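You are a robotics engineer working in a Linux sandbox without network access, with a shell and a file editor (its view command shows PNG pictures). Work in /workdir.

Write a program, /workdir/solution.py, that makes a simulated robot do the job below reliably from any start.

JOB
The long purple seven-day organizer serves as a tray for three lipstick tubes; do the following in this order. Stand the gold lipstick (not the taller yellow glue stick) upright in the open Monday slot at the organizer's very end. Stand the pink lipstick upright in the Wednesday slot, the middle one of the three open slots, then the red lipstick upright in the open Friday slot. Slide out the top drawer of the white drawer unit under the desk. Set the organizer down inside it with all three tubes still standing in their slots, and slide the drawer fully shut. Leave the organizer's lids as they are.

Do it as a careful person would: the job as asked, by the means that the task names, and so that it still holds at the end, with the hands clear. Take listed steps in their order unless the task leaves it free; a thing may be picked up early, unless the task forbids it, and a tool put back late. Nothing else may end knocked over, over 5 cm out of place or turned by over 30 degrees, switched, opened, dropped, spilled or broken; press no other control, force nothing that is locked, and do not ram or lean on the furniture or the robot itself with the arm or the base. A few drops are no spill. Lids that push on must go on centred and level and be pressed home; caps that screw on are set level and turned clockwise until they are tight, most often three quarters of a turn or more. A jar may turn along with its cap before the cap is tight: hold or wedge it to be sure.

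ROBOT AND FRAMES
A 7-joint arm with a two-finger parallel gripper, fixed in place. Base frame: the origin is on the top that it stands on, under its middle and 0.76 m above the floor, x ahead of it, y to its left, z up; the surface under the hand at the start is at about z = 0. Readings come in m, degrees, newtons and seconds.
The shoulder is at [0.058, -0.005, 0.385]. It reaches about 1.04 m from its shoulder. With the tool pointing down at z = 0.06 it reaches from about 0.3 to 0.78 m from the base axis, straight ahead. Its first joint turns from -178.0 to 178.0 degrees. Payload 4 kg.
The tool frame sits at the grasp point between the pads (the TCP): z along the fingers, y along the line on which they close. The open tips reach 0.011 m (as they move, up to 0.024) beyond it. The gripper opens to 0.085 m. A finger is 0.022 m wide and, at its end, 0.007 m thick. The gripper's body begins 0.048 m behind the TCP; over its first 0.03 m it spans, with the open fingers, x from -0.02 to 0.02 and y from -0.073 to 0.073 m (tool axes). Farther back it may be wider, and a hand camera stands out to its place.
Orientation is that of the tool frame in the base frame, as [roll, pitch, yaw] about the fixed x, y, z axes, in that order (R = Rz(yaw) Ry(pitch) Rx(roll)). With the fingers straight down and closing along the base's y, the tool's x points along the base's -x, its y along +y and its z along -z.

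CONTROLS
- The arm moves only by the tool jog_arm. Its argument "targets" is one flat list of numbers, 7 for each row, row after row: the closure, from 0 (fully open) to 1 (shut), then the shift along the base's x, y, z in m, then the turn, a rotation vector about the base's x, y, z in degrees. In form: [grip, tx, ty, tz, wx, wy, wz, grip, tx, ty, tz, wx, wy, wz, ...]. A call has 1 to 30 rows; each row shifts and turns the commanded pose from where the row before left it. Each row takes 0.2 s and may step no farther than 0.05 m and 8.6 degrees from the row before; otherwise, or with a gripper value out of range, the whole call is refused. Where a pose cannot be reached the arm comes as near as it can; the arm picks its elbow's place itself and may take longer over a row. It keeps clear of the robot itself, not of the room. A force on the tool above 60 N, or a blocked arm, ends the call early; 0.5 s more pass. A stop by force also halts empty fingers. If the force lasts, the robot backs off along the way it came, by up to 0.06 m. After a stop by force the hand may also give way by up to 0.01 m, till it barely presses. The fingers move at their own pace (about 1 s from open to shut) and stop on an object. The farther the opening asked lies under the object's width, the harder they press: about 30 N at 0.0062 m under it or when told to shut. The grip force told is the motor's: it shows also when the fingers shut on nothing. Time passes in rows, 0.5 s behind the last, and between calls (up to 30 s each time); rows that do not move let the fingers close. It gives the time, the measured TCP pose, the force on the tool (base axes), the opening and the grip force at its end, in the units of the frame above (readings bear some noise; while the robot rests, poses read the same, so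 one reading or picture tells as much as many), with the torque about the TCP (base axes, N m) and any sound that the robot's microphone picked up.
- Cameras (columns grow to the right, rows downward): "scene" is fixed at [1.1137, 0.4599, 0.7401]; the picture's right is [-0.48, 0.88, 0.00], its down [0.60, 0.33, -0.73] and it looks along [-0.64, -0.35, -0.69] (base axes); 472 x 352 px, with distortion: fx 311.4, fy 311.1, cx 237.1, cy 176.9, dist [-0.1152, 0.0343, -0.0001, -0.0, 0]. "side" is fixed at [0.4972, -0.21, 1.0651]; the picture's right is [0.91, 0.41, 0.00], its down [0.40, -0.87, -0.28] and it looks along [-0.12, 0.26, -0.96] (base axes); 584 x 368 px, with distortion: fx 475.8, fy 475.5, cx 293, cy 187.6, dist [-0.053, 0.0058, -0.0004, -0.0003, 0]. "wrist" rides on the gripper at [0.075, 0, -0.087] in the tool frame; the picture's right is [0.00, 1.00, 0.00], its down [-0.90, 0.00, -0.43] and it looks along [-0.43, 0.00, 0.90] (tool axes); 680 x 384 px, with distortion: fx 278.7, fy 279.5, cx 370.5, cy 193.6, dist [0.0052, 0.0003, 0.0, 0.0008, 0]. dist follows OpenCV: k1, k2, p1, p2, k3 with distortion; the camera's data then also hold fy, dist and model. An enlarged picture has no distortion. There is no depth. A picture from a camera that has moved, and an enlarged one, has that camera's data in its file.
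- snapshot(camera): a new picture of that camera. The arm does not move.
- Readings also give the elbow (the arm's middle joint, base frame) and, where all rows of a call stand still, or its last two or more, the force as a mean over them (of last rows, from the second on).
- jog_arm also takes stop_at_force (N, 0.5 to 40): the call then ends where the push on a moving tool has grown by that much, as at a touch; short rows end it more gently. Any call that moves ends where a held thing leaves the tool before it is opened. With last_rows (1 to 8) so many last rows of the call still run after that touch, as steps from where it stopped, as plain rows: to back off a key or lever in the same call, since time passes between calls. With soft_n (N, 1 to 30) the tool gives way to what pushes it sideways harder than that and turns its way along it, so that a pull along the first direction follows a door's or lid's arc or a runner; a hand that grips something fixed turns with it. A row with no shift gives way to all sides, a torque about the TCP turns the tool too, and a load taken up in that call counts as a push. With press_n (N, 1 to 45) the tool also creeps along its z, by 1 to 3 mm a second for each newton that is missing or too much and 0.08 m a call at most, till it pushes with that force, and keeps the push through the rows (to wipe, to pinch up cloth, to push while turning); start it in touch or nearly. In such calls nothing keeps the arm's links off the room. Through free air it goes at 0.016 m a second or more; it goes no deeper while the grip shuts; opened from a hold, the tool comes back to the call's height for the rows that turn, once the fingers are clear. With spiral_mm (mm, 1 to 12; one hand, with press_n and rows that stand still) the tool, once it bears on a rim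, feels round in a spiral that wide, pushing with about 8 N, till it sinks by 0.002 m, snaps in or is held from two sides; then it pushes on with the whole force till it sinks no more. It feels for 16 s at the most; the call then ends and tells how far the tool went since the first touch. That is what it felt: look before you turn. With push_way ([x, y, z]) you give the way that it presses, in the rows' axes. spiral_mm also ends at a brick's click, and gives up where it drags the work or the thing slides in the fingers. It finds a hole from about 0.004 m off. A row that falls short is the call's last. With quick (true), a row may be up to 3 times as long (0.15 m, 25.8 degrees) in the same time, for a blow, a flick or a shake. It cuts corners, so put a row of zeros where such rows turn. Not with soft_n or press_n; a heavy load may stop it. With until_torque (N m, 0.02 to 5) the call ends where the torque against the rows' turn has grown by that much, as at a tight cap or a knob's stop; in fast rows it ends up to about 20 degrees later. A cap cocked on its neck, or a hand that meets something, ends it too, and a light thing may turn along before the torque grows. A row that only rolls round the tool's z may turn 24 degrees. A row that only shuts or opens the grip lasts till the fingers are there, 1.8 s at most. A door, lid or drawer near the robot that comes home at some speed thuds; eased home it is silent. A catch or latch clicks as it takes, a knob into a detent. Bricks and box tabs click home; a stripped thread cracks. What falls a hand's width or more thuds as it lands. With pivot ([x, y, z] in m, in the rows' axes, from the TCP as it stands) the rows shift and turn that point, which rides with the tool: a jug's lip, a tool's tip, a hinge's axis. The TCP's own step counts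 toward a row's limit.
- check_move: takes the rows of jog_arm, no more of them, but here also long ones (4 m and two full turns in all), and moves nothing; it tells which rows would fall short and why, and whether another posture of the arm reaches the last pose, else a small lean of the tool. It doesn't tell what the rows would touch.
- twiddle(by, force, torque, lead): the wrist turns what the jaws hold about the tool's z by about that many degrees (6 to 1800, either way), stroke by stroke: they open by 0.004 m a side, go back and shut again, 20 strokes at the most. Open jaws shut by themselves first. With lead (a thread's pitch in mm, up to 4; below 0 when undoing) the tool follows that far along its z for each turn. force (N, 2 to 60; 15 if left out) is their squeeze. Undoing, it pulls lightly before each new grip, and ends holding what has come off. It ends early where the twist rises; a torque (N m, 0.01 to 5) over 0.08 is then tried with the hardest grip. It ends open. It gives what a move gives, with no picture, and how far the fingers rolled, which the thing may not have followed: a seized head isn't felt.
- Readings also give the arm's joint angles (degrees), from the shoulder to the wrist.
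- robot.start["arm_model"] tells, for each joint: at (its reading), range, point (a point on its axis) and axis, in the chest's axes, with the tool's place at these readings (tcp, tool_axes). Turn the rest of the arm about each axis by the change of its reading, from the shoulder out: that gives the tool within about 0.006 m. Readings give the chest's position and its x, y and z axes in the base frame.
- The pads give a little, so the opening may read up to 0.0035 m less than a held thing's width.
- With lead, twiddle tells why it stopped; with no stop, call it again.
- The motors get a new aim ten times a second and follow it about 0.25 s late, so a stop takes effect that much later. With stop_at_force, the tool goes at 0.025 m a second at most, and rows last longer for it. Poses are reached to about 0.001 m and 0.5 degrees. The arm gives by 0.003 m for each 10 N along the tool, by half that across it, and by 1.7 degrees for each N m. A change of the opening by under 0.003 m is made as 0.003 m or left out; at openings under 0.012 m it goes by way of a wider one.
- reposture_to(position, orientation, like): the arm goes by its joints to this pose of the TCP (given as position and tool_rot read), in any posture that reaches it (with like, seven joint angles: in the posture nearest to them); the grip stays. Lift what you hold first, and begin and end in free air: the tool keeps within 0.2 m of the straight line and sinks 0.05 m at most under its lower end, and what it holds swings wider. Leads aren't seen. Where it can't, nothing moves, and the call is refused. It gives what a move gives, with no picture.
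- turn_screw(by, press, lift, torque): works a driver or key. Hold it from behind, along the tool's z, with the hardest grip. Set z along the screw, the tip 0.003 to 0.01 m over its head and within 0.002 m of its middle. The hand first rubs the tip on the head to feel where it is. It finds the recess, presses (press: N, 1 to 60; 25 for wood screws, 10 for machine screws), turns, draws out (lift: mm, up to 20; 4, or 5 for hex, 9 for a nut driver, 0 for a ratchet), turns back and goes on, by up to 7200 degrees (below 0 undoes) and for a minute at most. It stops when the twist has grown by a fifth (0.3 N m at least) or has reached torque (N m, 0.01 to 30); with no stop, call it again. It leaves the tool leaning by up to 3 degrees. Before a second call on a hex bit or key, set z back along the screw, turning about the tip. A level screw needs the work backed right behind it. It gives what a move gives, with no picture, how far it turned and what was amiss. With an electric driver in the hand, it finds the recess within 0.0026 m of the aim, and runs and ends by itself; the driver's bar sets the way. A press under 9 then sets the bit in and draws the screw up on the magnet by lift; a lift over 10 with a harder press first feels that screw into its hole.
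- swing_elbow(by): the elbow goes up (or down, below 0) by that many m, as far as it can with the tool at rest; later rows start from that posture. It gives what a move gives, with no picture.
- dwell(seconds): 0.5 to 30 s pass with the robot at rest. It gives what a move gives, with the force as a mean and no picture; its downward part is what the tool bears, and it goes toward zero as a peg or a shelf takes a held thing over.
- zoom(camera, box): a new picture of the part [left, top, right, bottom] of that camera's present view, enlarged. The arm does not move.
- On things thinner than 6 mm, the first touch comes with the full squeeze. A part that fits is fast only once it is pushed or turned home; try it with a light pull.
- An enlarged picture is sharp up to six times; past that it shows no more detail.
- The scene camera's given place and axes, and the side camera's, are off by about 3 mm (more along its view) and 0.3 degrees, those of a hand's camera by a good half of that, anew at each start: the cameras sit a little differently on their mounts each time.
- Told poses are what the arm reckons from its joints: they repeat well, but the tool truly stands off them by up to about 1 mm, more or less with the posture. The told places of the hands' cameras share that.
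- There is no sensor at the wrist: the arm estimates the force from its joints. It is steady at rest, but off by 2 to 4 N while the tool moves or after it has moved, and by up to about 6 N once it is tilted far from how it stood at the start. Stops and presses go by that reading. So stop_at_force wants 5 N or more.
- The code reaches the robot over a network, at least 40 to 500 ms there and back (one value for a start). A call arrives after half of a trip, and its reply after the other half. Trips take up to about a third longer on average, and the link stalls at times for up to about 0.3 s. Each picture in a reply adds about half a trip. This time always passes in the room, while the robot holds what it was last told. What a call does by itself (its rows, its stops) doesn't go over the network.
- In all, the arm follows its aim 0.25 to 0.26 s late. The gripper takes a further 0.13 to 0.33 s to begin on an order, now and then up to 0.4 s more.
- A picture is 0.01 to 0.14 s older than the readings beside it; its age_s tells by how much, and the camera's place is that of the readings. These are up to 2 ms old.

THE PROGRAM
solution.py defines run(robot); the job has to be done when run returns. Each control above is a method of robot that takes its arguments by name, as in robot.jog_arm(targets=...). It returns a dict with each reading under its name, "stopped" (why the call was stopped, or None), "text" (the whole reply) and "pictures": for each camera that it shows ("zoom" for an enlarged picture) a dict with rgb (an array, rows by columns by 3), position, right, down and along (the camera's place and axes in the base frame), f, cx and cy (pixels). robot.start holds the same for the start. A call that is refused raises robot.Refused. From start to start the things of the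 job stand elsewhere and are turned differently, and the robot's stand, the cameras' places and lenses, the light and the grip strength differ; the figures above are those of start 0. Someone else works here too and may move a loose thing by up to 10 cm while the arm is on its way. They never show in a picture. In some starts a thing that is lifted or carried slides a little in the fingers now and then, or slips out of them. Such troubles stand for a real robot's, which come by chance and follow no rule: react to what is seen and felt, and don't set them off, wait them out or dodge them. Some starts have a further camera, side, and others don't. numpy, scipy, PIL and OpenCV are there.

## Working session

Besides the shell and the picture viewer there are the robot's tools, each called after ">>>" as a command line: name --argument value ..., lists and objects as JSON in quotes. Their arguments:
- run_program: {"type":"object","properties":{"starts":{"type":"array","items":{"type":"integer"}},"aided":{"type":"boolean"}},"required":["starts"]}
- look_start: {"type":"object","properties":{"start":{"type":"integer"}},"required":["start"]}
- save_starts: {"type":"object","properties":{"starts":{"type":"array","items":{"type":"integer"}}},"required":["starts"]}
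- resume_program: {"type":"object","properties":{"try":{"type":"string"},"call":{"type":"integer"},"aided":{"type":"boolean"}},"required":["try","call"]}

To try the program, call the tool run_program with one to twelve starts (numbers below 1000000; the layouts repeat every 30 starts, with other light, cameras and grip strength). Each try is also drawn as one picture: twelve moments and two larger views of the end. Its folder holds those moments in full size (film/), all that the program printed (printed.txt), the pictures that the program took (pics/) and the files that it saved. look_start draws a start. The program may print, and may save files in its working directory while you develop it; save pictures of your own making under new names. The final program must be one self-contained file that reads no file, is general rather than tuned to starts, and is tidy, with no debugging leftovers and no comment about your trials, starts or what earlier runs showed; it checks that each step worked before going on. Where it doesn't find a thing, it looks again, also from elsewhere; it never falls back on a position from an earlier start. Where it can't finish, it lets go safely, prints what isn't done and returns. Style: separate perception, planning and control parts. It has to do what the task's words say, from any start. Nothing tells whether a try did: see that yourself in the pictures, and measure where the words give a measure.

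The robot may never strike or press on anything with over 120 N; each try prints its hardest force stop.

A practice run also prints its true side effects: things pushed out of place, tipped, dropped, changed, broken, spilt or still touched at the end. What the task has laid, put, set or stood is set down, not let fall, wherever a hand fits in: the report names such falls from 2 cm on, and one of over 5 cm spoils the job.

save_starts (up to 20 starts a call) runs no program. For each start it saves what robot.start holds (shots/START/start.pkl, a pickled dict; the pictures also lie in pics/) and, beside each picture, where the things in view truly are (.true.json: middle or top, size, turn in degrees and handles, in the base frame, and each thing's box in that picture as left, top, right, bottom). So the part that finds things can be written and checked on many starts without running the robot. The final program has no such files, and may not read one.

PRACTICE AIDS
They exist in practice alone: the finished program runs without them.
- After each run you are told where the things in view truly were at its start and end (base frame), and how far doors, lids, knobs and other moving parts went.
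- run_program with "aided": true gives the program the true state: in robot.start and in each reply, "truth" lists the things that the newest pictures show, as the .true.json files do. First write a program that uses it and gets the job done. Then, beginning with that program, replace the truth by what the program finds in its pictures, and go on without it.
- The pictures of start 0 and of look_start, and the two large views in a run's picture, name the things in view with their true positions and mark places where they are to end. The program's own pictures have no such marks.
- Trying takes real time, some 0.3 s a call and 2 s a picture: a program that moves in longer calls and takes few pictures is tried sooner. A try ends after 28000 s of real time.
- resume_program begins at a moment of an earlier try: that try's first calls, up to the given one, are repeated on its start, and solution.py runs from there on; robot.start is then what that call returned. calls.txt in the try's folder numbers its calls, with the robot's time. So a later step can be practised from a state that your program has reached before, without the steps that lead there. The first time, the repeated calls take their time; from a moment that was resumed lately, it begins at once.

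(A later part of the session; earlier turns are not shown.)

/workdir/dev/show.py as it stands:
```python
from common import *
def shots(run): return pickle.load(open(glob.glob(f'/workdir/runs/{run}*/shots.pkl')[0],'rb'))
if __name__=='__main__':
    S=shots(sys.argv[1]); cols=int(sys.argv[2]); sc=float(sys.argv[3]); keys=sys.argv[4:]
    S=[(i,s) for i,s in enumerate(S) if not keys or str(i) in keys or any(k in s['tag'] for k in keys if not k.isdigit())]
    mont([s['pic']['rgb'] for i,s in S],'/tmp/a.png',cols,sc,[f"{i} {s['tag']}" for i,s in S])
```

```bash
cd /workdir && cat parts/20_camera.py parts/25_fit.py
```

```text
# ------------------------------------------------------------------ perception: pictures

class View:
    """One picture with its camera's place and lens; `hand` is the tool's pose and opening."""

    def __init__(self, picture, hand=None):
        self.rgb = np.asarray(picture["rgb"], np.float32)
        self.height, self.width = self.rgb.shape[:2]
        axes = np.column_stack([picture["right"], picture["down"], picture["along"]])
        self.pose = Pose(picture["position"], Rotation.from_matrix(axes).as_matrix())
        self.focal = np.array([picture["f"], picture.get("fy", picture["f"])], float)
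        self.centre = np.array([picture["cx"], picture["cy"]], float) - 0.5
        self.dist = np.array(picture.get("dist", np.zeros(5)), float)
        self.maps = {}
        self.fingers = np.zeros((self.height, self.width), bool)
        if hand:
            self.fingers = self.silhouette([hand[0].apply(box(*ranges)) for ranges in finger_boxes(hand[1])])

    def _distort(self, xy):
        k1, k2, p1, p2, k3 = self.dist
        x, y = xy[..., 0], xy[..., 1]
        r2 = np.minimum(x * x + y * y, 2.5)
        gain = 1 + r2 * (k1 + r2 * (k2 + r2 * k3))
        return np.stack([x * gain + 2 * p1 * x * y + p2 * (r2 + 2 * x * x),
                         y * gain + 2 * p2 * x * y + p1 * (r2 + 2 * y * y)], -1)

    def project(self, points):
        """Pixels (column, row) of points in the base frame; those behind the camera land far outside."""
        local = self.pose.local(points)
        xy = np.clip(local[..., :2] / np.maximum(local[..., 2:], 0.002), -12, 12)
        return self._distort(xy) * self.focal + self.centre

    def rays(self, pixels):
        seen = (np.asarray(pixels, float) - self.centre) / self.focal
        xy = seen.copy()
        for _ in range(8):
            xy += seen - self._distort(xy)
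        return np.concatenate([xy, np.ones_like(xy[..., :1])], -1) @ self.pose.R.T

    def on_level(self, pixels, z):
        """Where the pixels' rays meet the level z."""
        rays = self.rays(pixels)
        return self.pose.p + rays * (z - self.pose.p[2]) / np.minimum(rays[..., 2:], -1e-3)

    def pixel_size(self, point):
        return max(self.pose.local(point)[2], 0.01) / self.focal[0]

    def rgb_at(self, pixels):
        return np.stack([sample(self.rgb[..., channel], pixels) for channel in range(3)], -1)

    def colour(self, name):
        """How well each pixel matches a named colour, from 0 to 1."""
        if name not in self.maps:
            logs = np.log(cv2.GaussianBlur(self.rgb, (0, 0), 0.7) + 8)
            bands = [np.interp(logs[..., channel] - logs[..., 1], band, (0, 1, 1, 0))
                     for channel, band in zip((0, 2), COLOURS[name])]
            self.maps[name] = (bands[0] * bands[1]).astype(np.float32)
        return self.maps[name]

    def silhouette(self, pieces, margin=0):
        mask = np.zeros((self.height, self.width), np.uint8)
        for piece in pieces:
            hull = cv2.convexHull(self.project(piece).astype(np.float32))
            cv2.fillConvexPoly(mask, np.round(hull * 8).astype(np.int32), 1, shift=3)
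        return grown(mask, margin)


def grown(mask, pixels):
    """A mask widened, or narrowed for a negative count, by so many pixels."""
    size = 2 * abs(int(round(pixels))) + 1
    change = cv2.dilate if pixels > 0 else cv2.erode
    return change(mask.astype(np.uint8), cv2.getStructuringElement(cv2.MORPH_ELLIPSE, (size, size))) > 0


def sample(image, pixels, outside=0.0):
    """Values of a per-pixel map at fractional pixels."""
    return ndimage.map_coordinates(image.astype(np.float32, copy=False), [pixels[..., 1], pixels[..., 0]],
                                   order=1, cval=outside)
# ------------------------------------------------------------------ perception: fitting shapes to pictures

def outline(view, shape, pose, spacing=3.0):
    """Points on the shape's outline (in its own frame), and the outward normals in the picture."""
    hulls = []
    for piece in shape:
        pixels = view.project(pose.apply(piece))
        order = cv2.convexHull(pixels.astype(np.float32), returnPoints=False).ravel()
        edges = np.roll(pixels[order], -1, 0) - pixels[order]
        lengths = np.linalg.norm(edges, axis=1) + 1e-9
        hulls.append((piece[order], pixels[order], edges[:, ::-1] * [1, -1] / lengths[:, None], lengths))
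    points, normals, owners = [], [], []
    for owner, (corners, _, outward, lengths) in enumerate(hulls):
        ends = np.r_[0, np.cumsum(np.minimum(lengths, 1000))]
        steps = np.interp(np.arange(spacing / 2, ends[-1], spacing), ends, np.arange(len(ends)))
        edge, share = steps.astype(int), (steps % 1)[:, None]
        points.append((1 - share) * corners[edge] + share * np.roll(corners, -1, 0)[edge])
        normals.append(outward[edge])
        owners.append(np.full(len(edge), owner))
    points, normals, owners = np.vstack(points), np.vstack(normals), np.concatenate(owners)
    pixels = view.project(pose.apply(points))
    keep = np.ones(len(points), bool)
    for beyond in (0.7, 3.0):
        for owner, (_, corners, outward, _) in enumerate(hulls):
            depth = (pixels + beyond * normals) @ outward.T - np.sum(corners * outward, 1)
            keep &= (depth.max(1) > 0) | (owners == owner)
    return points[keep], normals[keep]


def find_edges(view, colour, pixels, normals, reach, hidden):
    """Search along the normals for an edge where the colour ends: offsets in pixels, and weights."""
    step, side = 0.5, 4
    offsets = np.arange(-reach - side * step, reach + side * step + 0.1, step)
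    lines = pixels[:, None] + offsets[:, None] * normals[:, None]
    rgb = view.rgb_at(lines)

    def either_side(values):
        sums = np.cumsum(values, 1) / side
        return sums[:, side:-side] - sums[:, :-2 * side], sums[:, 2 * side:] - sums[:, side:-side]

    inner, outer = either_side(sample(view.colour(colour), lines))
    contrast = np.linalg.norm(np.subtract(*either_side(np.log(rgb + 20))), axis=-1)
    strength = np.tanh(contrast / 0.3) * (1 - 0.9 * outer) * (0.4 + 0.6 * inner)
    strength[np.add(*either_side(sample(hidden, lines, outside=1.0))) > 0.01] = 0
    best = np.argmax(strength * np.exp(-0.5 * (offsets[side:-side] / reach) ** 2), 1)
    rows = np.arange(len(pixels))
    profile = rgb[rows[:, None], best[:, None] + np.arange(2 * side + 1)]
    profile -= profile[:, -1:]
    covered = np.sum(profile * profile[:, :1], -1) / (np.sum(profile[:, :1] ** 2, -1) + 1.0)
    found = offsets[best] + step * (np.clip(covered, 0, 1).sum(1) - 0.5)
    return found, np.where(strength[rows, best] > 0.2, strength[rows, best], 0.0)


def fit(views, shape, pose, colour, freedom, reach=0.008, hidden=None):
    """Move a shape until its outline follows the colour's border in all views.

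    `freedom` is how far it may be off along and about each of its own axes (0 fixes that one),
    `reach` how far from the outline the border is looked for at first.
    """
    free = np.flatnonzero(freedom)
    scale = np.eye(6)[free] * np.array(freedom, float)
    hidden = hidden or [view.fingers for view in views]
    change = np.zeros(len(free))

    for share in (1.0, 0.6, 0.3, 0.15, 0.1):
        guess, matches = pose.nudged(change @ scale), []
        for view, blind in zip(views, hidden):
            points, normals = outline(view, shape, guess)
            if len(points):
                pixels = view.project(guess.apply(points))
                span = float(np.clip(share * reach / view.pixel_size(guess.p), 2.0, 40.0))
                offsets, weights = find_edges(view, colour, pixels, normals, span, blind)
                good = weights > 0
                weights = weights[good] * np.sqrt(min(1.0, 60 / (good.sum() + 1)))
                targets = np.sum(pixels * normals, 1) + offsets
                matches.append((view, points[good], normals[good], targets[good], weights, 0.25 * span))

        def residuals(values):
            moved, parts = pose.nudged(values @ scale), [values]
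            for view, points, normals, targets, weights, softness in matches:
                miss = np.sum(view.project(moved.apply(points)) * normals, 1) - targets
                parts.append(weights * np.sign(miss) * softness * np.sqrt(np.log1p((miss / softness) ** 2)) / 0.5)
            return np.concatenate(parts)

        change = least_squares(residuals, change, max_nfev=12, xtol=1e-3).x
    return pose.nudged(change @ scale)


def agreement(view, shape, pose, colour, covered=False):
    """The share of the shape that is in sight, and how much better it matches the colour than its surround."""
    pieces = placed(shape, pose)
    mask = view.silhouette(pieces)
    inner = grown(mask, -1)
    shown = inner & ~(view.fingers | covered)
    ring = grown(mask, np.clip(0.004 / view.pixel_size(pose.p), 3, 12)) & ~grown(mask, 1) & ~view.fingers
    if shown.sum() < 8 or not ring.any():
        return 0.0, 0.0
    in_frame = sample(np.ones_like(mask), view.project(np.vstack(pieces))).mean()
    match = view.colour(colour)
    return in_frame * shown.sum() / inner.sum(), match[shown].mean() - match[ring].mean()


def edge_support(view, shape, pose, hidden):
    """How much of the shape's visible outline lies on edges of any colour, from 0 to 1."""
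    points, normals = outline(view, shape, pose, spacing=2.0)
    lines = view.project(pose.apply(points))[:, None] + np.arange(-2.5, 2.6)[:, None] * normals[:, None]
    lines = lines[sample(hidden, lines, outside=1.0).max(1) < 0.01]
    logs = np.log(view.rgb_at(lines) + 20)
    contrast = np.linalg.norm(logs[:, 3:] - logs[:, :-3], axis=-1).max(1)
    return float(np.clip((contrast - 0.08) / 0.15, 0, 1).sum() / max(len(lines), 0.4 * len(points), 1))
```

```bash
cd /workdir && cat parts/30_find.py
```

```text
# ------------------------------------------------------------------ perception: the organizer

def blobs(mask, least):
    """Pixels (column, row) of the mask's connected parts with at least so many pixels, largest first."""
    count, labels, stats, _ = cv2.connectedComponentsWithStats(mask.astype(np.uint8))
    order = sorted(range(1, count), key=lambda k: -stats[k, cv2.CC_STAT_AREA])
    return [np.argwhere(labels == k)[:, ::-1] for k in order if stats[k, cv2.CC_STAT_AREA] >= least]


def before_tray(view):
    """The pixels where a finger or a tube may hide the organizer."""
    tubes = sum(view.colour(name) for name in SLOTS) > 0.5
    return view.fingers | grown(grown(tubes, -2), 3)


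def tray_overlap(view, tray, hidden):
    """Overlap, from 0 to 1, of the organizer's silhouette with the purple pixels on and around it."""
    model = view.silhouette(placed(TRAY, tray))
    around = view.silhouette([tray.apply(box((-0.19, 0.19), (-0.06, 0.08), (0, 0.03)))]) | model
    purple = view.colour("purple") > 0.1
    return (model & purple & ~hidden).sum() / max(((model | purple) & around & ~hidden).sum(), 200)


def find_tray(view, levels, expected=None):
    """The organizer standing on one of the levels, or None."""
    hidden = before_tray(view)
    guesses = [expected] if expected else []
    purple = grown(view.colour("purple") > 0.5, -1) & ~view.fingers
    for pixels, level in itertools.product(blobs(grown(purple, 5), 300)[:2], levels):
        pixels = pixels[purple[pixels[:, 1], pixels[:, 0]]]
        points = view.on_level(pixels, level + TRAY_HEIGHT)
        middle = points.mean(0)
        axis = bearing(np.linalg.eigh(np.cov(points[:, :2].T))[1][:, 1])
        for flip in (0, 180):
            poses = [level_pose(middle[0], middle[1], level, axis + flip + skew).nudged([x, y, 0, 0, 0, 0])
                     for skew in (-12, 0, 12) for x in np.arange(-0.06, 0.061, 0.015) for y in (-0.016, -0.004)]
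            guesses.append(max(poses, key=lambda pose: tray_overlap(view, pose, hidden)))
    poses = [fit([view], TRAY, guess, "purple", (0.01, 0.01, 0.003, 0, 0, 6), reach=0.012) for guess in guesses]
    scores = [tray_overlap(view, pose, hidden) + 0.04 * (guess is expected) for pose, guess in zip(poses, guesses)]
    if max(scores, default=0.0) < 0.62:
        return None
    best = fit([view], TRAY, poses[int(np.argmax(scores))], "purple", (0.005, 0.005, 0.005, 0, 0, 3), reach=0.003)
    return best if agreement(view, TRAY, best, "purple")[0] > 0.45 else None


def lid_angle(views, tray, day, tubes):
    """How far the shut lid of a day has come open, judged by its edges."""
    angles = np.arange(0.0, 70.0, 2.5)
    scores = np.where(angles == 0, 0.05, 0.0) * len(views)
    for view in views:
        hidden = view.fingers | view.silhouette([piece for tube in tubes for piece in placed(TUBE, tube)], 2)
        scores += [edge_support(view, [lid_piece(day, angle)], tray, hidden) for angle in angles]
    if DEBUG: print(scores.round(2)[:16])
    return float(angles[np.argmax(scores)])


# ------------------------------------------------------------------ perception: the tubes

def tube_pose(middle, axis):
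    return Pose(middle - axis * TUBE_LENGTH / 2, axes_along(axis))


def tube_middle(tube):
    return tube.apply([0, 0, TUBE_LENGTH / 2])


def best_tube_guesses(view, colour, middles, axes, count):
    """The few of many guesses that have the colour inside their outline and not around it."""
    rays = middles - view.pose.p
    rays /= np.linalg.norm(rays, axis=1, keepdims=True)
    side = np.cross(axes, rays) + 1e-9
    side /= np.linalg.norm(side, axis=1, keepdims=True)
    past_end = np.cross(rays, side) * (np.abs(np.sum(axes * rays, 1, keepdims=True)) + 0.6) * TUBE_RADIUS
    stations = [middles + share * TUBE_LENGTH * axes for share in np.linspace(-0.45, 0.45, 6)]
    inner = [p + k * TUBE_RADIUS * side for p in stations for k in (-0.55, 0, 0.55)]
    outer = [p + k * TUBE_RADIUS * side for p in stations for k in (-1.6, 1.6)]
    outer += [middles + k * (TUBE_LENGTH / 2 * axes + past_end) for k in (-1, 1, -1, 1)]
    match = np.where(view.fingers, 0.3, view.colour(colour))
    inside, outside = (sample(match, view.project(np.array(points)), 0.3).mean(0) for points in (inner, outer))
    scores, guesses = inside - outside, []
    while len(guesses) < count and scores.max() > 0.35:
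        k = int(np.argmax(scores))
        guesses.append(tube_pose(middles[k], axes[k]))
        scores[np.linalg.norm(middles - middles[k], axis=1) < 0.02] = 0
    return guesses


def tube_guesses(view, colour, levels, tray):
    """Likely poses of a tube that stands, lies or is in a slot, each with the freedom that it has."""
    guesses = []
    seeds = np.argwhere(grown(view.colour(colour) > 0.5, -1) & ~view.fingers)[:, ::-1]
    seeds = seeds[::len(seeds) // 1500 + 1]
    for level in levels if len(seeds) else ():
        middles = view.on_level(seeds, level + TUBE_LENGTH / 2)
        for guess in best_tube_guesses(view, colour, middles, np.tile(UP, (len(seeds), 1)), 3):
            guesses.append((guess, (0.005, 0.005, 0, 0, 0, 0)))
        middles = np.tile(view.on_level(seeds, level + TUBE_RADIUS), (12, 1))
        axes = np.repeat([heading(angle) for angle in range(0, 180, 15)], len(seeds), 0)
        for guess in best_tube_guesses(view, colour, middles, axes, 2):
            guesses.append((guess, (0, 0.008, 0.008, 10, 0, 0)))
    if tray:
        axes = [UP] + [turn(heading(way), tilt) @ UP for way in range(0, 360, 30) for tilt in (20, 35)]
        for day in SLOTS.values():
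            middles = slot_floor(tray, day) + np.array(axes) * TUBE_LENGTH / 2
            for guess in best_tube_guesses(view, colour, middles, np.array(axes), 1):
                guesses.append((guess, (0.003, 0.003, 0, 8, 8, 0)))
    return guesses


def tube_score(views, tube, colour):
    """How well colour and edges bear a tube out, in the views that show enough of it."""
    scores = []
    for view in views:
        share, match = agreement(view, TUBE, tube, colour, covered=view.colour("purple") > 0.5)
        if share > 0.45:
            scores.append(0.6 * match + 0.4 * edge_support(view, TUBE, tube, view.fingers))
    return sum(scores) / max(len(scores), min(len(views), 1.25))


def tube_in_slot(view, tray, colour):
    """The tube if it stands upright in its slot, else None. Its sides may mirror the organizer's colour."""
    guess = Pose(slot_floor(tray, SLOTS[colour]), tray.R)
    for reach in (0.008, 0.003):
        guess = fit([view], TUBE, guess, colour, (0.003, 0.005, 0, 0, 0, 0), reach)
    offset = tray.local(guess.p) - tray.local(slot_floor(tray, SLOTS[colour]))
    share, purple = agreement(view, TUBE, guess, "purple")
    support = edge_support(view, TUBE, guess, view.fingers)
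    if DEBUG: print(colour, offset.round(4), round(share, 2), round(purple, 2), round(support, 2))
    inside = abs(offset[0]) < 0.006 and abs(offset[1]) < 0.011
    return guess if inside and share > 0.6 and purple < -0.2 and support > 0.7 else None


def find_tube(views, colour, levels, tray):
    """The tube of that colour, standing, lying or in a slot, or None."""
    guesses = [guess for view in views for guess in tube_guesses(view, colour, levels, tray)]
    guesses = sorted(guesses, key=lambda guess: -tube_score(views, guess[0], colour))[:6]
    poses = [fit(views, TUBE, guess, colour, freedom, reach=0.006) for guess, freedom in guesses]
    scores = [tube_score(views, pose, colour) for pose in poses]
    return poses[int(np.argmax(scores))] if max(scores, default=0.0) > 0.6 else None


def cap_first(view, tube, colour):
    """A lying tube's pose with its axis toward the cap, which is the thicker end."""
    middle, axis = tube_middle(tube), tube.R[:, 2]
    side = unit(np.cross(axis, middle - view.pose.p))
    widths = []
    for way in (1, -1):
        spine = middle + np.outer(way * np.linspace(0.012, 0.033, 20), axis)
        width = 0.0
        for edge in (side, -side):
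            pixels = view.project(spine + TUBE_RADIUS * edge)
            outward = pixels - view.project(spine)
            radius = np.linalg.norm(outward, axis=1)
            reach = float(np.round(0.15 * radius.mean() + 1))
            offsets, _ = find_edges(view, colour, pixels, outward / radius[:, None], reach, view.fingers)
            width += np.median(offsets / radius)
        widths.append(width)
    return tube_pose(middle, axis if widths[0] > widths[1] else -axis)


def held_tube(view, tool, colour, expected):
    """The tube between the fingers, which may have slid or swung since it was at `expected`, or None."""
    pads = Pose(tool.apply([0, 0, 0.008]), tool.R)
    axis, middle = expected.R[:, 2], tube_middle(expected)
    swings = [turn(tool.R[:, 1], angle) for angle in (0, -8, 8, -16, 16, -28, 28, -42, 42)]
    slides = np.arange(-0.036, 0.009, 0.004)
    middles = np.array([pads.p + swing @ (middle + slide * axis - pads.p) for swing in swings for slide in slides])
    axes = np.repeat([swing @ axis for swing in swings], len(slides), 0)
    results = []
    for guess in [expected] + best_tube_guesses(view, colour, middles, axes, 1):
        z = guess.R[:, 2]
        frame = Pose(pads.p, np.column_stack([np.cross(tool.R[:, 1], z), tool.R[:, 1], z]))
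        frame.R = Rotation.from_matrix(frame.R).as_matrix()
        inside = frame.inverse() @ guess
        tube = fit([view], placed(TUBE, inside), frame, colour, (0.002, 0.002, 0.008, 1, 6, 0), reach=0.005) @ inside
        results.append((agreement(view, TUBE, tube, colour)[1] + (0.05 if guess is expected else 0.0), tube))
    score, tube = max(results, key=lambda result: result[0])
    return tube if score > 0.4 else None


# ------------------------------------------------------------------ perception: desk, drawer and clutter

def likeness(a, b):
    """Local normalised correlation of two maps; zero where either is unknown (nan)."""
    known = np.isfinite(a + b)
    a, b = (ndimage.gaussian_filter(np.nan_to_num(m), 0.8) for m in (a, b))

    def mean(values):
        return ndimage.uniform_filter(values, 11)

    a, b = a - mean(a), b - mean(b)
    score = mean(a * b) / np.sqrt((mean(a * a) + 1e-4) * (mean(b * b) + 1e-4))
    return np.where(grown(known, -8), score, 0.0)


def find_desk_edge(views, around):
    """The desk's front edge, beyond which the views agree on the floor's level: a pose with y outward, or None."""
    steps = np.arange(-0.45, 0.45, 0.004)
    grid = np.stack(np.meshgrid(around[0] + steps, around[1] + steps, 0.0), -1)[:, :, 0]
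    shades = [np.where(view.fingers, np.nan, np.log(view.rgb.mean(2) + 10)) for view in views]

    def seen(k, points):
        return sample(shades[k], views[k].project(points), outside=np.nan)

    votes = np.zeros(grid.shape[:2])
    for a, b in itertools.permutations(range(len(views)), 2):
        eye = views[a].pose.p
        floor = eye + (grid - eye) * (1 - FLOOR_Z / eye[2])
        votes += (likeness(seen(a, grid), seen(b, floor)) > 0.6) * 1.0 - (likeness(seen(a, grid), seen(b, grid)) > 0.6)
    points, votes = grid[votes != 0], votes[votes != 0]
    best = (300.0, None)
    for angle in range(0, 360, 2) if len(votes) else ():
        out = heading(angle)
        order = np.argsort(-points @ out)
        gain = np.cumsum(votes[order] - 0.05)
        offset = points[order[np.argmax(gain)]] @ out
        if gain.max() > best[0] and offset > 0:
            best = (gain.max(), Pose(around * [1, 1, 0] + (offset - around @ out) * out, turn(UP, angle - 90)))
    return best[1]


def find_top_handle(view, edge):
    """The highest drawer handle under the desk's edge, or None."""
    brass = (view.colour("brass") > 0.5) & ~view.fingers
    found = []
    for pixels in blobs(grown(brass, 1), 120):
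        guesses = [Pose(view.on_level(pixels.mean(0), z) + 0.007 * edge.R[:, 1], edge.R)
                   for z in np.arange(-0.24, -0.07, 0.012)]
        guesses = [guess for guess in guesses if abs(edge.local(guess.p)[1]) < 0.1 and len(pixels) < 4000]
        if guesses:
            guess = max(guesses, key=lambda pose: agreement(view, HANDLE, pose, "brass")[1])
            for reach in (0.015, 0.005):
                guess = fit([view], HANDLE, guess, "brass", (0.02, 0.02, 0.02, 0, 0, 5), reach)
            share, score = agreement(view, HANDLE, guess, "brass")
            if share > 0.7 and score > 0.55 and guess.p[2] > -0.22:
                found.append(guess)
    return max(found, key=lambda pose: pose.p[2], default=None)


def find_clutter(views, around, known):
    """Points over the desk that no view sees bare wood, or one of the known pieces, through."""
    steps = np.arange(-0.45, 0.45, 0.01)
    points = np.stack(np.meshgrid(around[0] + steps, around[1] + steps, np.arange(0.006, 0.24, 0.01)), -1).reshape(-1, 3)
    for view in views:
        clear = (view.colour("wood") > 0.5) | view.silhouette(known, 3)
        points = points[sample(grown(clear, -1) & ~view.fingers, view.project(points)) < 0.5]
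    return points
```

```bash
cd /workdir && cat old/70_arm.py dev/e4.py dev/log.py dev/common.py dev/viz.py
```

```text
# ------------------------------------------------------------------ control: the arm

class Trouble(Exception):
    """A step did not work out."""


class Arm:
    """Moves the tool along eased straight lines and keeps the latest reading."""

    def __init__(self, robot):
        self.robot = robot
        self.reading = robot.start
        self.model = Kinematics(robot.start)
        self.closure = 0.0
        self.aim = self.pose

    @property
    def pose(self):
        axes = Rotation.from_euler("xyz", self.reading["tool_rot"], degrees=True).as_matrix()
        return Pose(self.reading["position"], axes)

    @property
    def joints(self):
        return np.radians(self.reading["joint angles"])

    @property
    def width(self):
        return self.reading["gripper_width"]

    @property
    def force(self):
        return np.array(self.reading["ft_force"])

    def _jog(self, rows, **options):
        targets = [float(v) for row in rows for v in (self.closure, *row)]
        self.reading = self.robot.jog_arm(targets=targets, **options)
        return self.reading["stopped"]

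    def move(self, goal, speed=0.2, spin=38.0, ramp=2, loaded=False, **options):
        """Go straight to the goal (m/s, degrees/s); returns why the move stopped early, or None."""
        here = self.aim
        distance, angle = here.gap(goal)
        needed = max(distance / (0.2 * speed), angle / (0.2 * spin), 1.0)
        count = int(np.ceil(needed))
        while True:
            shares = np.minimum(np.minimum(np.arange(count) + 1, count - np.arange(count)), ramp) / ramp
            if shares.sum() / shares.max() >= needed:
                break
            count += 1
        whole = np.r_[goal.p - here.p, np.degrees(rotvec(goal.R @ here.R.T))]
        rows = np.outer(shares / shares.sum(), whole)
        for part in np.array_split(rows, int(np.ceil(count / 30))):
            stopped = self._jog(part, **options)
            if stopped:
                break
        self.aim = goal if loaded and not stopped else self.pose
        return stopped

    def travel(self, goal, **options):
        """Like move, but rolls the hand the way round that keeps the last joint off its ends."""
        here, j7 = self.aim, np.degrees(self.joints[6])
        roll = j7 + wrap(here.yaw - bearing(here.p) - j7)
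        change = wrap(goal.yaw - bearing(goal.p)) - roll + wrap(bearing(goal.p) - bearing(here.p))
        if abs(change) > 150:
            tilted = Pose(goal.p, turn(UP, -change) @ goal.R)
            halfway = here.toward(tilted, 0.5)
            stopped = self.move(Pose(halfway.p, turn(UP, change / 2) @ halfway.R), **options)
            if stopped:
                return stopped
        return self.move(goal, **options)

    def set_width(self, width):
        self.closure = float(np.clip(1.0 - width / MAX_OPENING, 0.0, 1.0))
        self._jog(np.zeros((2, 6)))

    def reposture(self, goal, q):
        angles = Rotation.from_matrix(goal.R).as_euler("xyz", degrees=True)
        self.reading = self.robot.reposture_to(position=goal.p.tolist(), orientation=angles.tolist(),
                                               like=np.degrees(q).tolist())
        self.aim = self.pose
def run(robot):
    import pickle
    a=Arm(robot); shots=[]; T={}; L={}
    def upd(r):
        for t in r.get('truth',[]):
            if t['name']!='lipstick': T[t['name']]=t
        ls=[t for t in r.get('truth',[]) if t['name']=='lipstick']
        return ls
    def snap(tag,cam='wrist',box=None):
        r=robot.snapshot(camera=cam) if box is None else robot.zoom(camera=cam,box=box)
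        shots.append(dict(tag=tag,pic=list(r['pictures'].values())[0],truth=r['truth'],p=a.pose.p,R=a.pose.R,width=a.width))
        pickle.dump(shots,open('shots.pkl','wb'))
        ls=upd(r)
        o=T['pill organizer']
        print(' ',tag,[(t['centre'],t['tilt']) for t in ls],o['centre'],o['yaw'],o['tilt'],[round(t['now']) for n,t in T.items() if n.endswith('day lid')])
        return ls
    upd(robot.start)
    d=T['desk top drawer']; out=unit(d['axis']); h=np.array(d['handles'][0])-0.004*out
    along=np.cross(out,UP); oy=bearing(out)
    D=lambda x,y,z: h*[1,1,0]+x*along+(y-0.14)*out+z*UP
    def org():
        o=T['pill organizer']; return level_pose(*o['centre'][:2],o['centre'][2]-0.01,o['yaw'])
    a.move(Pose([*a.pose.p[:2],0.33],a.pose.R))
    a.travel(Pose(D(-0.17,0.07,0.3),tool_axes(oy,0))); log(a,'over')
    snap('over'); snap('over','scene')
    for name,xy,cell in (('gold',(-0.275,-0.05),-3),('pink',(-0.115,-0.06),-1),('red',(-0.295,0.04),1)):
        p=D(*xy,0)
        a.closure=1-0.055/0.085
        a.travel(Pose(p+0.16*UP,tool_axes(oy))); ls=snap(name+' high')
        for k in range(3):
            p=np.array(min(ls,key=lambda t:np.linalg.norm(t['centre']-p))['centre'])*[1,1,0]
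            a.move(Pose(p+0.11*UP,tool_axes(oy))); ls=snap(name+' hover')
            if np.linalg.norm(np.array(min(ls,key=lambda t:np.linalg.norm(t['centre']-p))['centre'])*[1,1,0]-p)<0.002: break
        a.move(Pose(p+0.055*UP,tool_axes(oy)),speed=0.08); log(a,'down'); snap(name+' around')
        a.set_width(0); log(a,'grip')
        a.move(Pose(p+0.15*UP,tool_axes(oy)),speed=0.1); log(a,'lift'); snap(name+' held')
        O=org(); yaw=min((O.yaw+90,O.yaw-90),key=lambda y:abs(wrap(y-oy+30)))
        c=O.apply([0.031*cell,0,0])
        a.travel(Pose(c+0.15*UP,tool_axes(yaw))); snap(name+' above')
        O=org(); c=O.apply([0.031*cell,0,0])
        a.move(Pose(c+0.09*UP,tool_axes(yaw)),speed=0.08); snap(name+' near')
        a.move(Pose(c+0.052*UP,tool_axes(yaw)),speed=0.015,stop_at_force=6); log(a,'set'); snap(name+' in')
        a.set_width(0.038); log(a,'free')
        a.move(Pose(c+0.15*UP,tool_axes(yaw)),speed=0.08); snap(name+' placed')
    def axes(pitch,skew):
        z=-np.cos(np.radians(pitch))*out-np.sin(np.radians(pitch))*UP
        y=np.cross(z,along)
        return turn(y,skew)@np.column_stack([along,y,z])
    R=axes(44,54); back=unit(np.cross(along,R[:,1])); back*=np.sign(back@out)
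    a.closure=0
    a.travel(Pose(D(-0.03,0.26,0.15),tool_axes(oy))); snap('front1')
    a.move(Pose(D(-0.05,0.26,0.0),tool_axes(oy-60))); snap('front2')
    def handle(d0,d1):
        g=Pose(h+d0*out-0.025*along-0.008*R[:,2],R)
        a.closure=1-0.03/0.085
        a.move(Pose(D(-0.1,0.27+d0*0.6,0.03),R)); log(a,'pre0')
        a.move(g.shifted(0.06*back-0.02*along)); log(a,'pre'); snap('prehandle')
        a.move(g,speed=0.03,stop_at_force=8); log(a,'at')
        a.set_width(0); log(a,'shut')
        s=np.sign(d1-d0)
        a.move(g.shifted((d1-d0+s*0.02)*out),speed=0.05,ramp=4,loaded=True); log(a,'slid')
        if d1==0: a.move(a.aim.shifted(-0.015*out),speed=0.03,loaded=True); log(a,'home')
        a.move(a.pose,speed=0.05); log(a,'relax')
        dd=d0+(a.pose.p-g.p)@out
        a.set_width(0.03)
        a.move(a.pose.shifted(0.03*back-0.03*along),speed=0.05); log(a,'back')
        a.move(a.pose.shifted(0.15*UP-0.03*along)); log(a,'up')
        return dd
    def rim(d0,d1):
        g=Pose(D(-0.13,0.096+d0,-0.066),tool_axes(oy-90,20))
        a.closure=1-0.045/0.085
        a.move(g.shifted(0.12*UP+0.03*out)); log(a,'rim0'); snap('rimhigh')
        a.move(g.shifted(0.04*UP),speed=0.08); snap('rim')
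        a.move(g,speed=0.03,stop_at_force=8); log(a,'rim at')
        a.set_width(0); log(a,'rim shut'); snap('rimshut')
        s=np.sign(d1-d0)
        a.move(g.shifted((d1-d0+s*0.02)*out),speed=0.07,ramp=4,loaded=True); log(a,'slid')
        a.move(a.pose,speed=0.05); log(a,'relax')
        dd=d0+(a.pose.p-g.p)@out
        a.set_width(0.045)
        a.move(a.pose.shifted(0.05*UP),speed=0.08)
        a.move(a.pose.shifted(0.12*UP+0.02*out))
        return dd
    dd=handle(0,0.13); print('d',dd)
    dd=rim(dd,0.30); print('d',dd)
    a.closure=0
    a.move(Pose(D(-0.1,0.27,0.16),tool_axes(oy-90,15))); snap('inside'); snap('inside','scene')
    O=org(); yaw=min((O.yaw,O.yaw+180),key=lambda y:abs(wrap(y-oy+45)))
    a.closure=1-0.066/0.085
    a.travel(Pose(O.p+0.2*UP,tool_axes(yaw))); snap('org high')
    O=org(); c=O.apply([0,-0.002,0])
    a.move(Pose(c+0.11*UP,tool_axes(yaw))); snap('org hover')
    a.move(Pose(c+0.024*UP,tool_axes(yaw)),speed=0.03,stop_at_force=8); log(a,'org at'); snap('org around')
    a.set_width(0); log(a,'org grip'); snap('org grip'); 
    a.move(a.aim.shifted(0.03*UP),speed=0.04,ramp=3); log(a,'org lift'); snap('org lift')
    def zoomat(cam,p,half,tag):
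        c=robot.start['pictures'][cam]; v=p-c['position']; u=c['cx']+c['f']*(v@c['right'])/(v@c['along']); w=c['cy']+c['f']*(v@c['down'])/(v@c['along'])
        snap(tag,cam,[int(u-half),int(w-half*0.7),int(u+half),int(w+half*0.7)])
    zoomat('scene',a.pose.p,45,'org liftz')
    a.move(Pose(D(-0.1,0.265,0.054),tool_axes(oy-90)),speed=0.08,ramp=4); snap('org carry')
    a.move(Pose(D(-0.1,0.265,-0.14),a.aim.R),speed=0.08,ramp=4); log(a,'org low'); snap('org low')
    a.move(a.aim.shifted(-0.07*UP),speed=0.015,stop_at_force=6); log(a,'org set'); snap('org set')
    a.set_width(0.066); log(a,'org free')
    a.move(a.pose.shifted(0.1*UP),speed=0.05); snap('org placed')
    a.move(a.pose.shifted(0.12*UP)); snap('org placed high')
    a.travel(Pose(a.pose.p,tool_axes(oy-90,20)))
    dd=rim(dd,0.13); print('d',dd)
    dd=handle(dd,0); print('d',dd)
    snap('end'); snap('end','scene')
def log(a,tag=''):
    r=a.reading
    known=('time','position','tool_rot','ft_force','wrist_torque','gripper_width','finger_force','joint angles','elbow','chest','joints allow','mean force')
    print(tag,r['time'],r['position'],r['tool_rot'],'F',r['ft_force'],'w',r['gripper_width'],r['finger_force'],np.round(r['joint angles']).astype(int).tolist(),r['stopped'],[l for l in r['text'].split('\n') if not l.startswith(known)],[t['now'] for t in r.get('truth',[]) if 'top drawer' in t['name']])
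def print(*a,_p=print):
    with open('log.txt','a') as f: _p(*a,file=f)
import glob,json,pickle,sys,os
import numpy as np
from PIL import Image
sys.path.insert(0,'/workdir')
from mont import mont
def load_parts(g):
    for f in sorted(glob.glob('/workdir/parts/*.py')):
        exec(compile(open(f).read(),f,'exec'),g)
def loadpic(path):
    path=path.replace('.png','')
    d=json.load(open(path+'.json'))
    d={k:(np.array(v) if isinstance(v,list) else v) for k,v in d.items()}
    d['rgb']=np.array(Image.open(path+'.png').convert('RGB'))
    return d
def start(s): return pickle.load(open(f'/workdir/shots/{s}/start.pkl','rb'))
def truth(s):
    T={}
    for f in glob.glob(f'/workdir/shots/{s}/pics/*.true.json'):
        for t in json.load(open(f))['things']:
            T.setdefault(t['name'],[])
            if t.get('centre',t.get('top')) not in [u.get('centre',u.get('top')) for u in T[t['name']]]: T[t['name']].append(t)
    return T
def onplane(p,uv,n,d):
    r=p['along']+p['right']*(uv[0]-p['cx'])/p['f']+p['down']*(uv[1]-p['cy'])/p['f']
    n=np.array(n,float); return p['position']+r*(d-n@p['position'])/(n@r)
np.set_printoptions(precision=4,suppress=True,linewidth=160)
def layout(s):
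    """true desk frame (origin under handle centre at y=0), organizer xy/yaw, lipsticks"""
    T=truth(s%30); s=s%30
    o=T['pill organizer'][0]
    out=np.array([0,1.,0]) if s not in (17,21) else np.array([-1,1.,0])/2**.5
    along=np.cross(out,[0,0,1.])
    ref={'gold':(-0.275,-0.05),'pink':(-0.115,-0.06),'red':(-0.295,0.04)}
    ls=[np.array(t['centre'])*[1,1,0] for t in T['lipstick']]
    best=None
    for n,(x,y) in ref.items():
        org=ls[0]-x*along-y*out
        P={m:org+a*along+b*out for m,(a,b) in ref.items()}
        e=sum(min(np.linalg.norm(l-p) for p in P.values()) for l in ls)
        if best is None or e<best[0]: best=(e,org,P)
    return dict(origin=best[1],out=out,along=along,tubes=best[2],org=o['centre'],yaw=o['yaw'],handle=best[1]+0.14*out+[0,0,-0.138])
from show import *
load_parts(globals())
def mkview(sh):
    p=sh['pic']; hand=(Pose(sh['p'],sh['R']),sh['width']) if np.linalg.norm(p['position']-sh['p'])<0.15 else None
    return View(p,hand)
def draw(v,items,scale=2,crop=None,fingers=False):
    im=cv2.resize(v.rgb.astype(np.uint8),None,fx=scale,fy=scale,interpolation=cv2.INTER_CUBIC)
    if fingers:
        cs,_=cv2.findContours(cv2.resize(v.fingers.astype(np.uint8),None,fx=scale,fy=scale,interpolation=cv2.INTER_NEAREST),cv2.RETR_LIST,cv2.CHAIN_APPROX_NONE); cv2.drawContours(im,cs,-1,(0,255,255),1)
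    for shape,pose,col in items:
        P,N=outline(v,shape,pose,2.0)
        for u in (v.project(pose.apply(P))+0.5)*scale-0.5:
            if 0<=u[0]<im.shape[1]-1 and 0<=u[1]<im.shape[0]-1: im[int(round(u[1])),int(round(u[0]))]=col
    if crop is not None:
        c=(v.project(crop[0])*scale).astype(int); w,h=crop[1:]
        x=int(np.clip(c[0]-w//2,0,max(0,im.shape[1]-w))); y=int(np.clip(c[1]-h//2,0,max(0,im.shape[0]-h))); im=im[y:y+h,x:x+w]
    return np.ascontiguousarray(im)
def true_org(sh):
    for t in sh['truth']:
        if t['name']=='pill organizer': return level_pose(*t['centre'][:2],t['centre'][2]-0.01,t['yaw'])
def true_tubes(sh): return [np.array(t['centre'])-[0,0,0.033] for t in sh['truth'] if t['name']=='lipstick']
RUNS=[os.path.basename(r) for r in sorted(glob.glob('/workdir/runs/00[78]_*'))]
def shots(run): return pickle.load(open(f'/workdir/runs/{run}/shots.pkl','rb'))
OFF={'007_start1':[-1,.7,3.6],'007_start21':[-3.3,-.7,.7],'007_start4':[-1.2,-2.2,-.7],'008_start0':[1,-.4,1.7],'008_start15':[0,-.1,3.1],'008_start17':[.6,-.1,0],'008_start2':[-2.1,2.2,1.8],'008_start22':[.2,.1,.1],'008_start24':[.2,-.9,2.3],'008_start3':[.7,.7,-2.5],'008_start8':[-1.2,-1,.6]}
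def calview(run,sh):
    p=dict(sh['pic'])
    if np.linalg.norm(p['position']-sh['p'])<0.15: p['position']=p['position']-sh['R']@np.array(OFF.get(run,[0,0,0]))*1e-3
    return mkview(dict(sh,pic=p))
def cost(views,shape,pose,col):
    c=[]
    for v in views:
        P,N=outline(v,shape,pose); o,w=find_edges(v,col,v.project(pose.apply(P)),N,3,v.fingers)
        c+=list(np.minimum(np.abs(o[w>0]),2.5)**2)
    return np.mean(c) if c else 0
```

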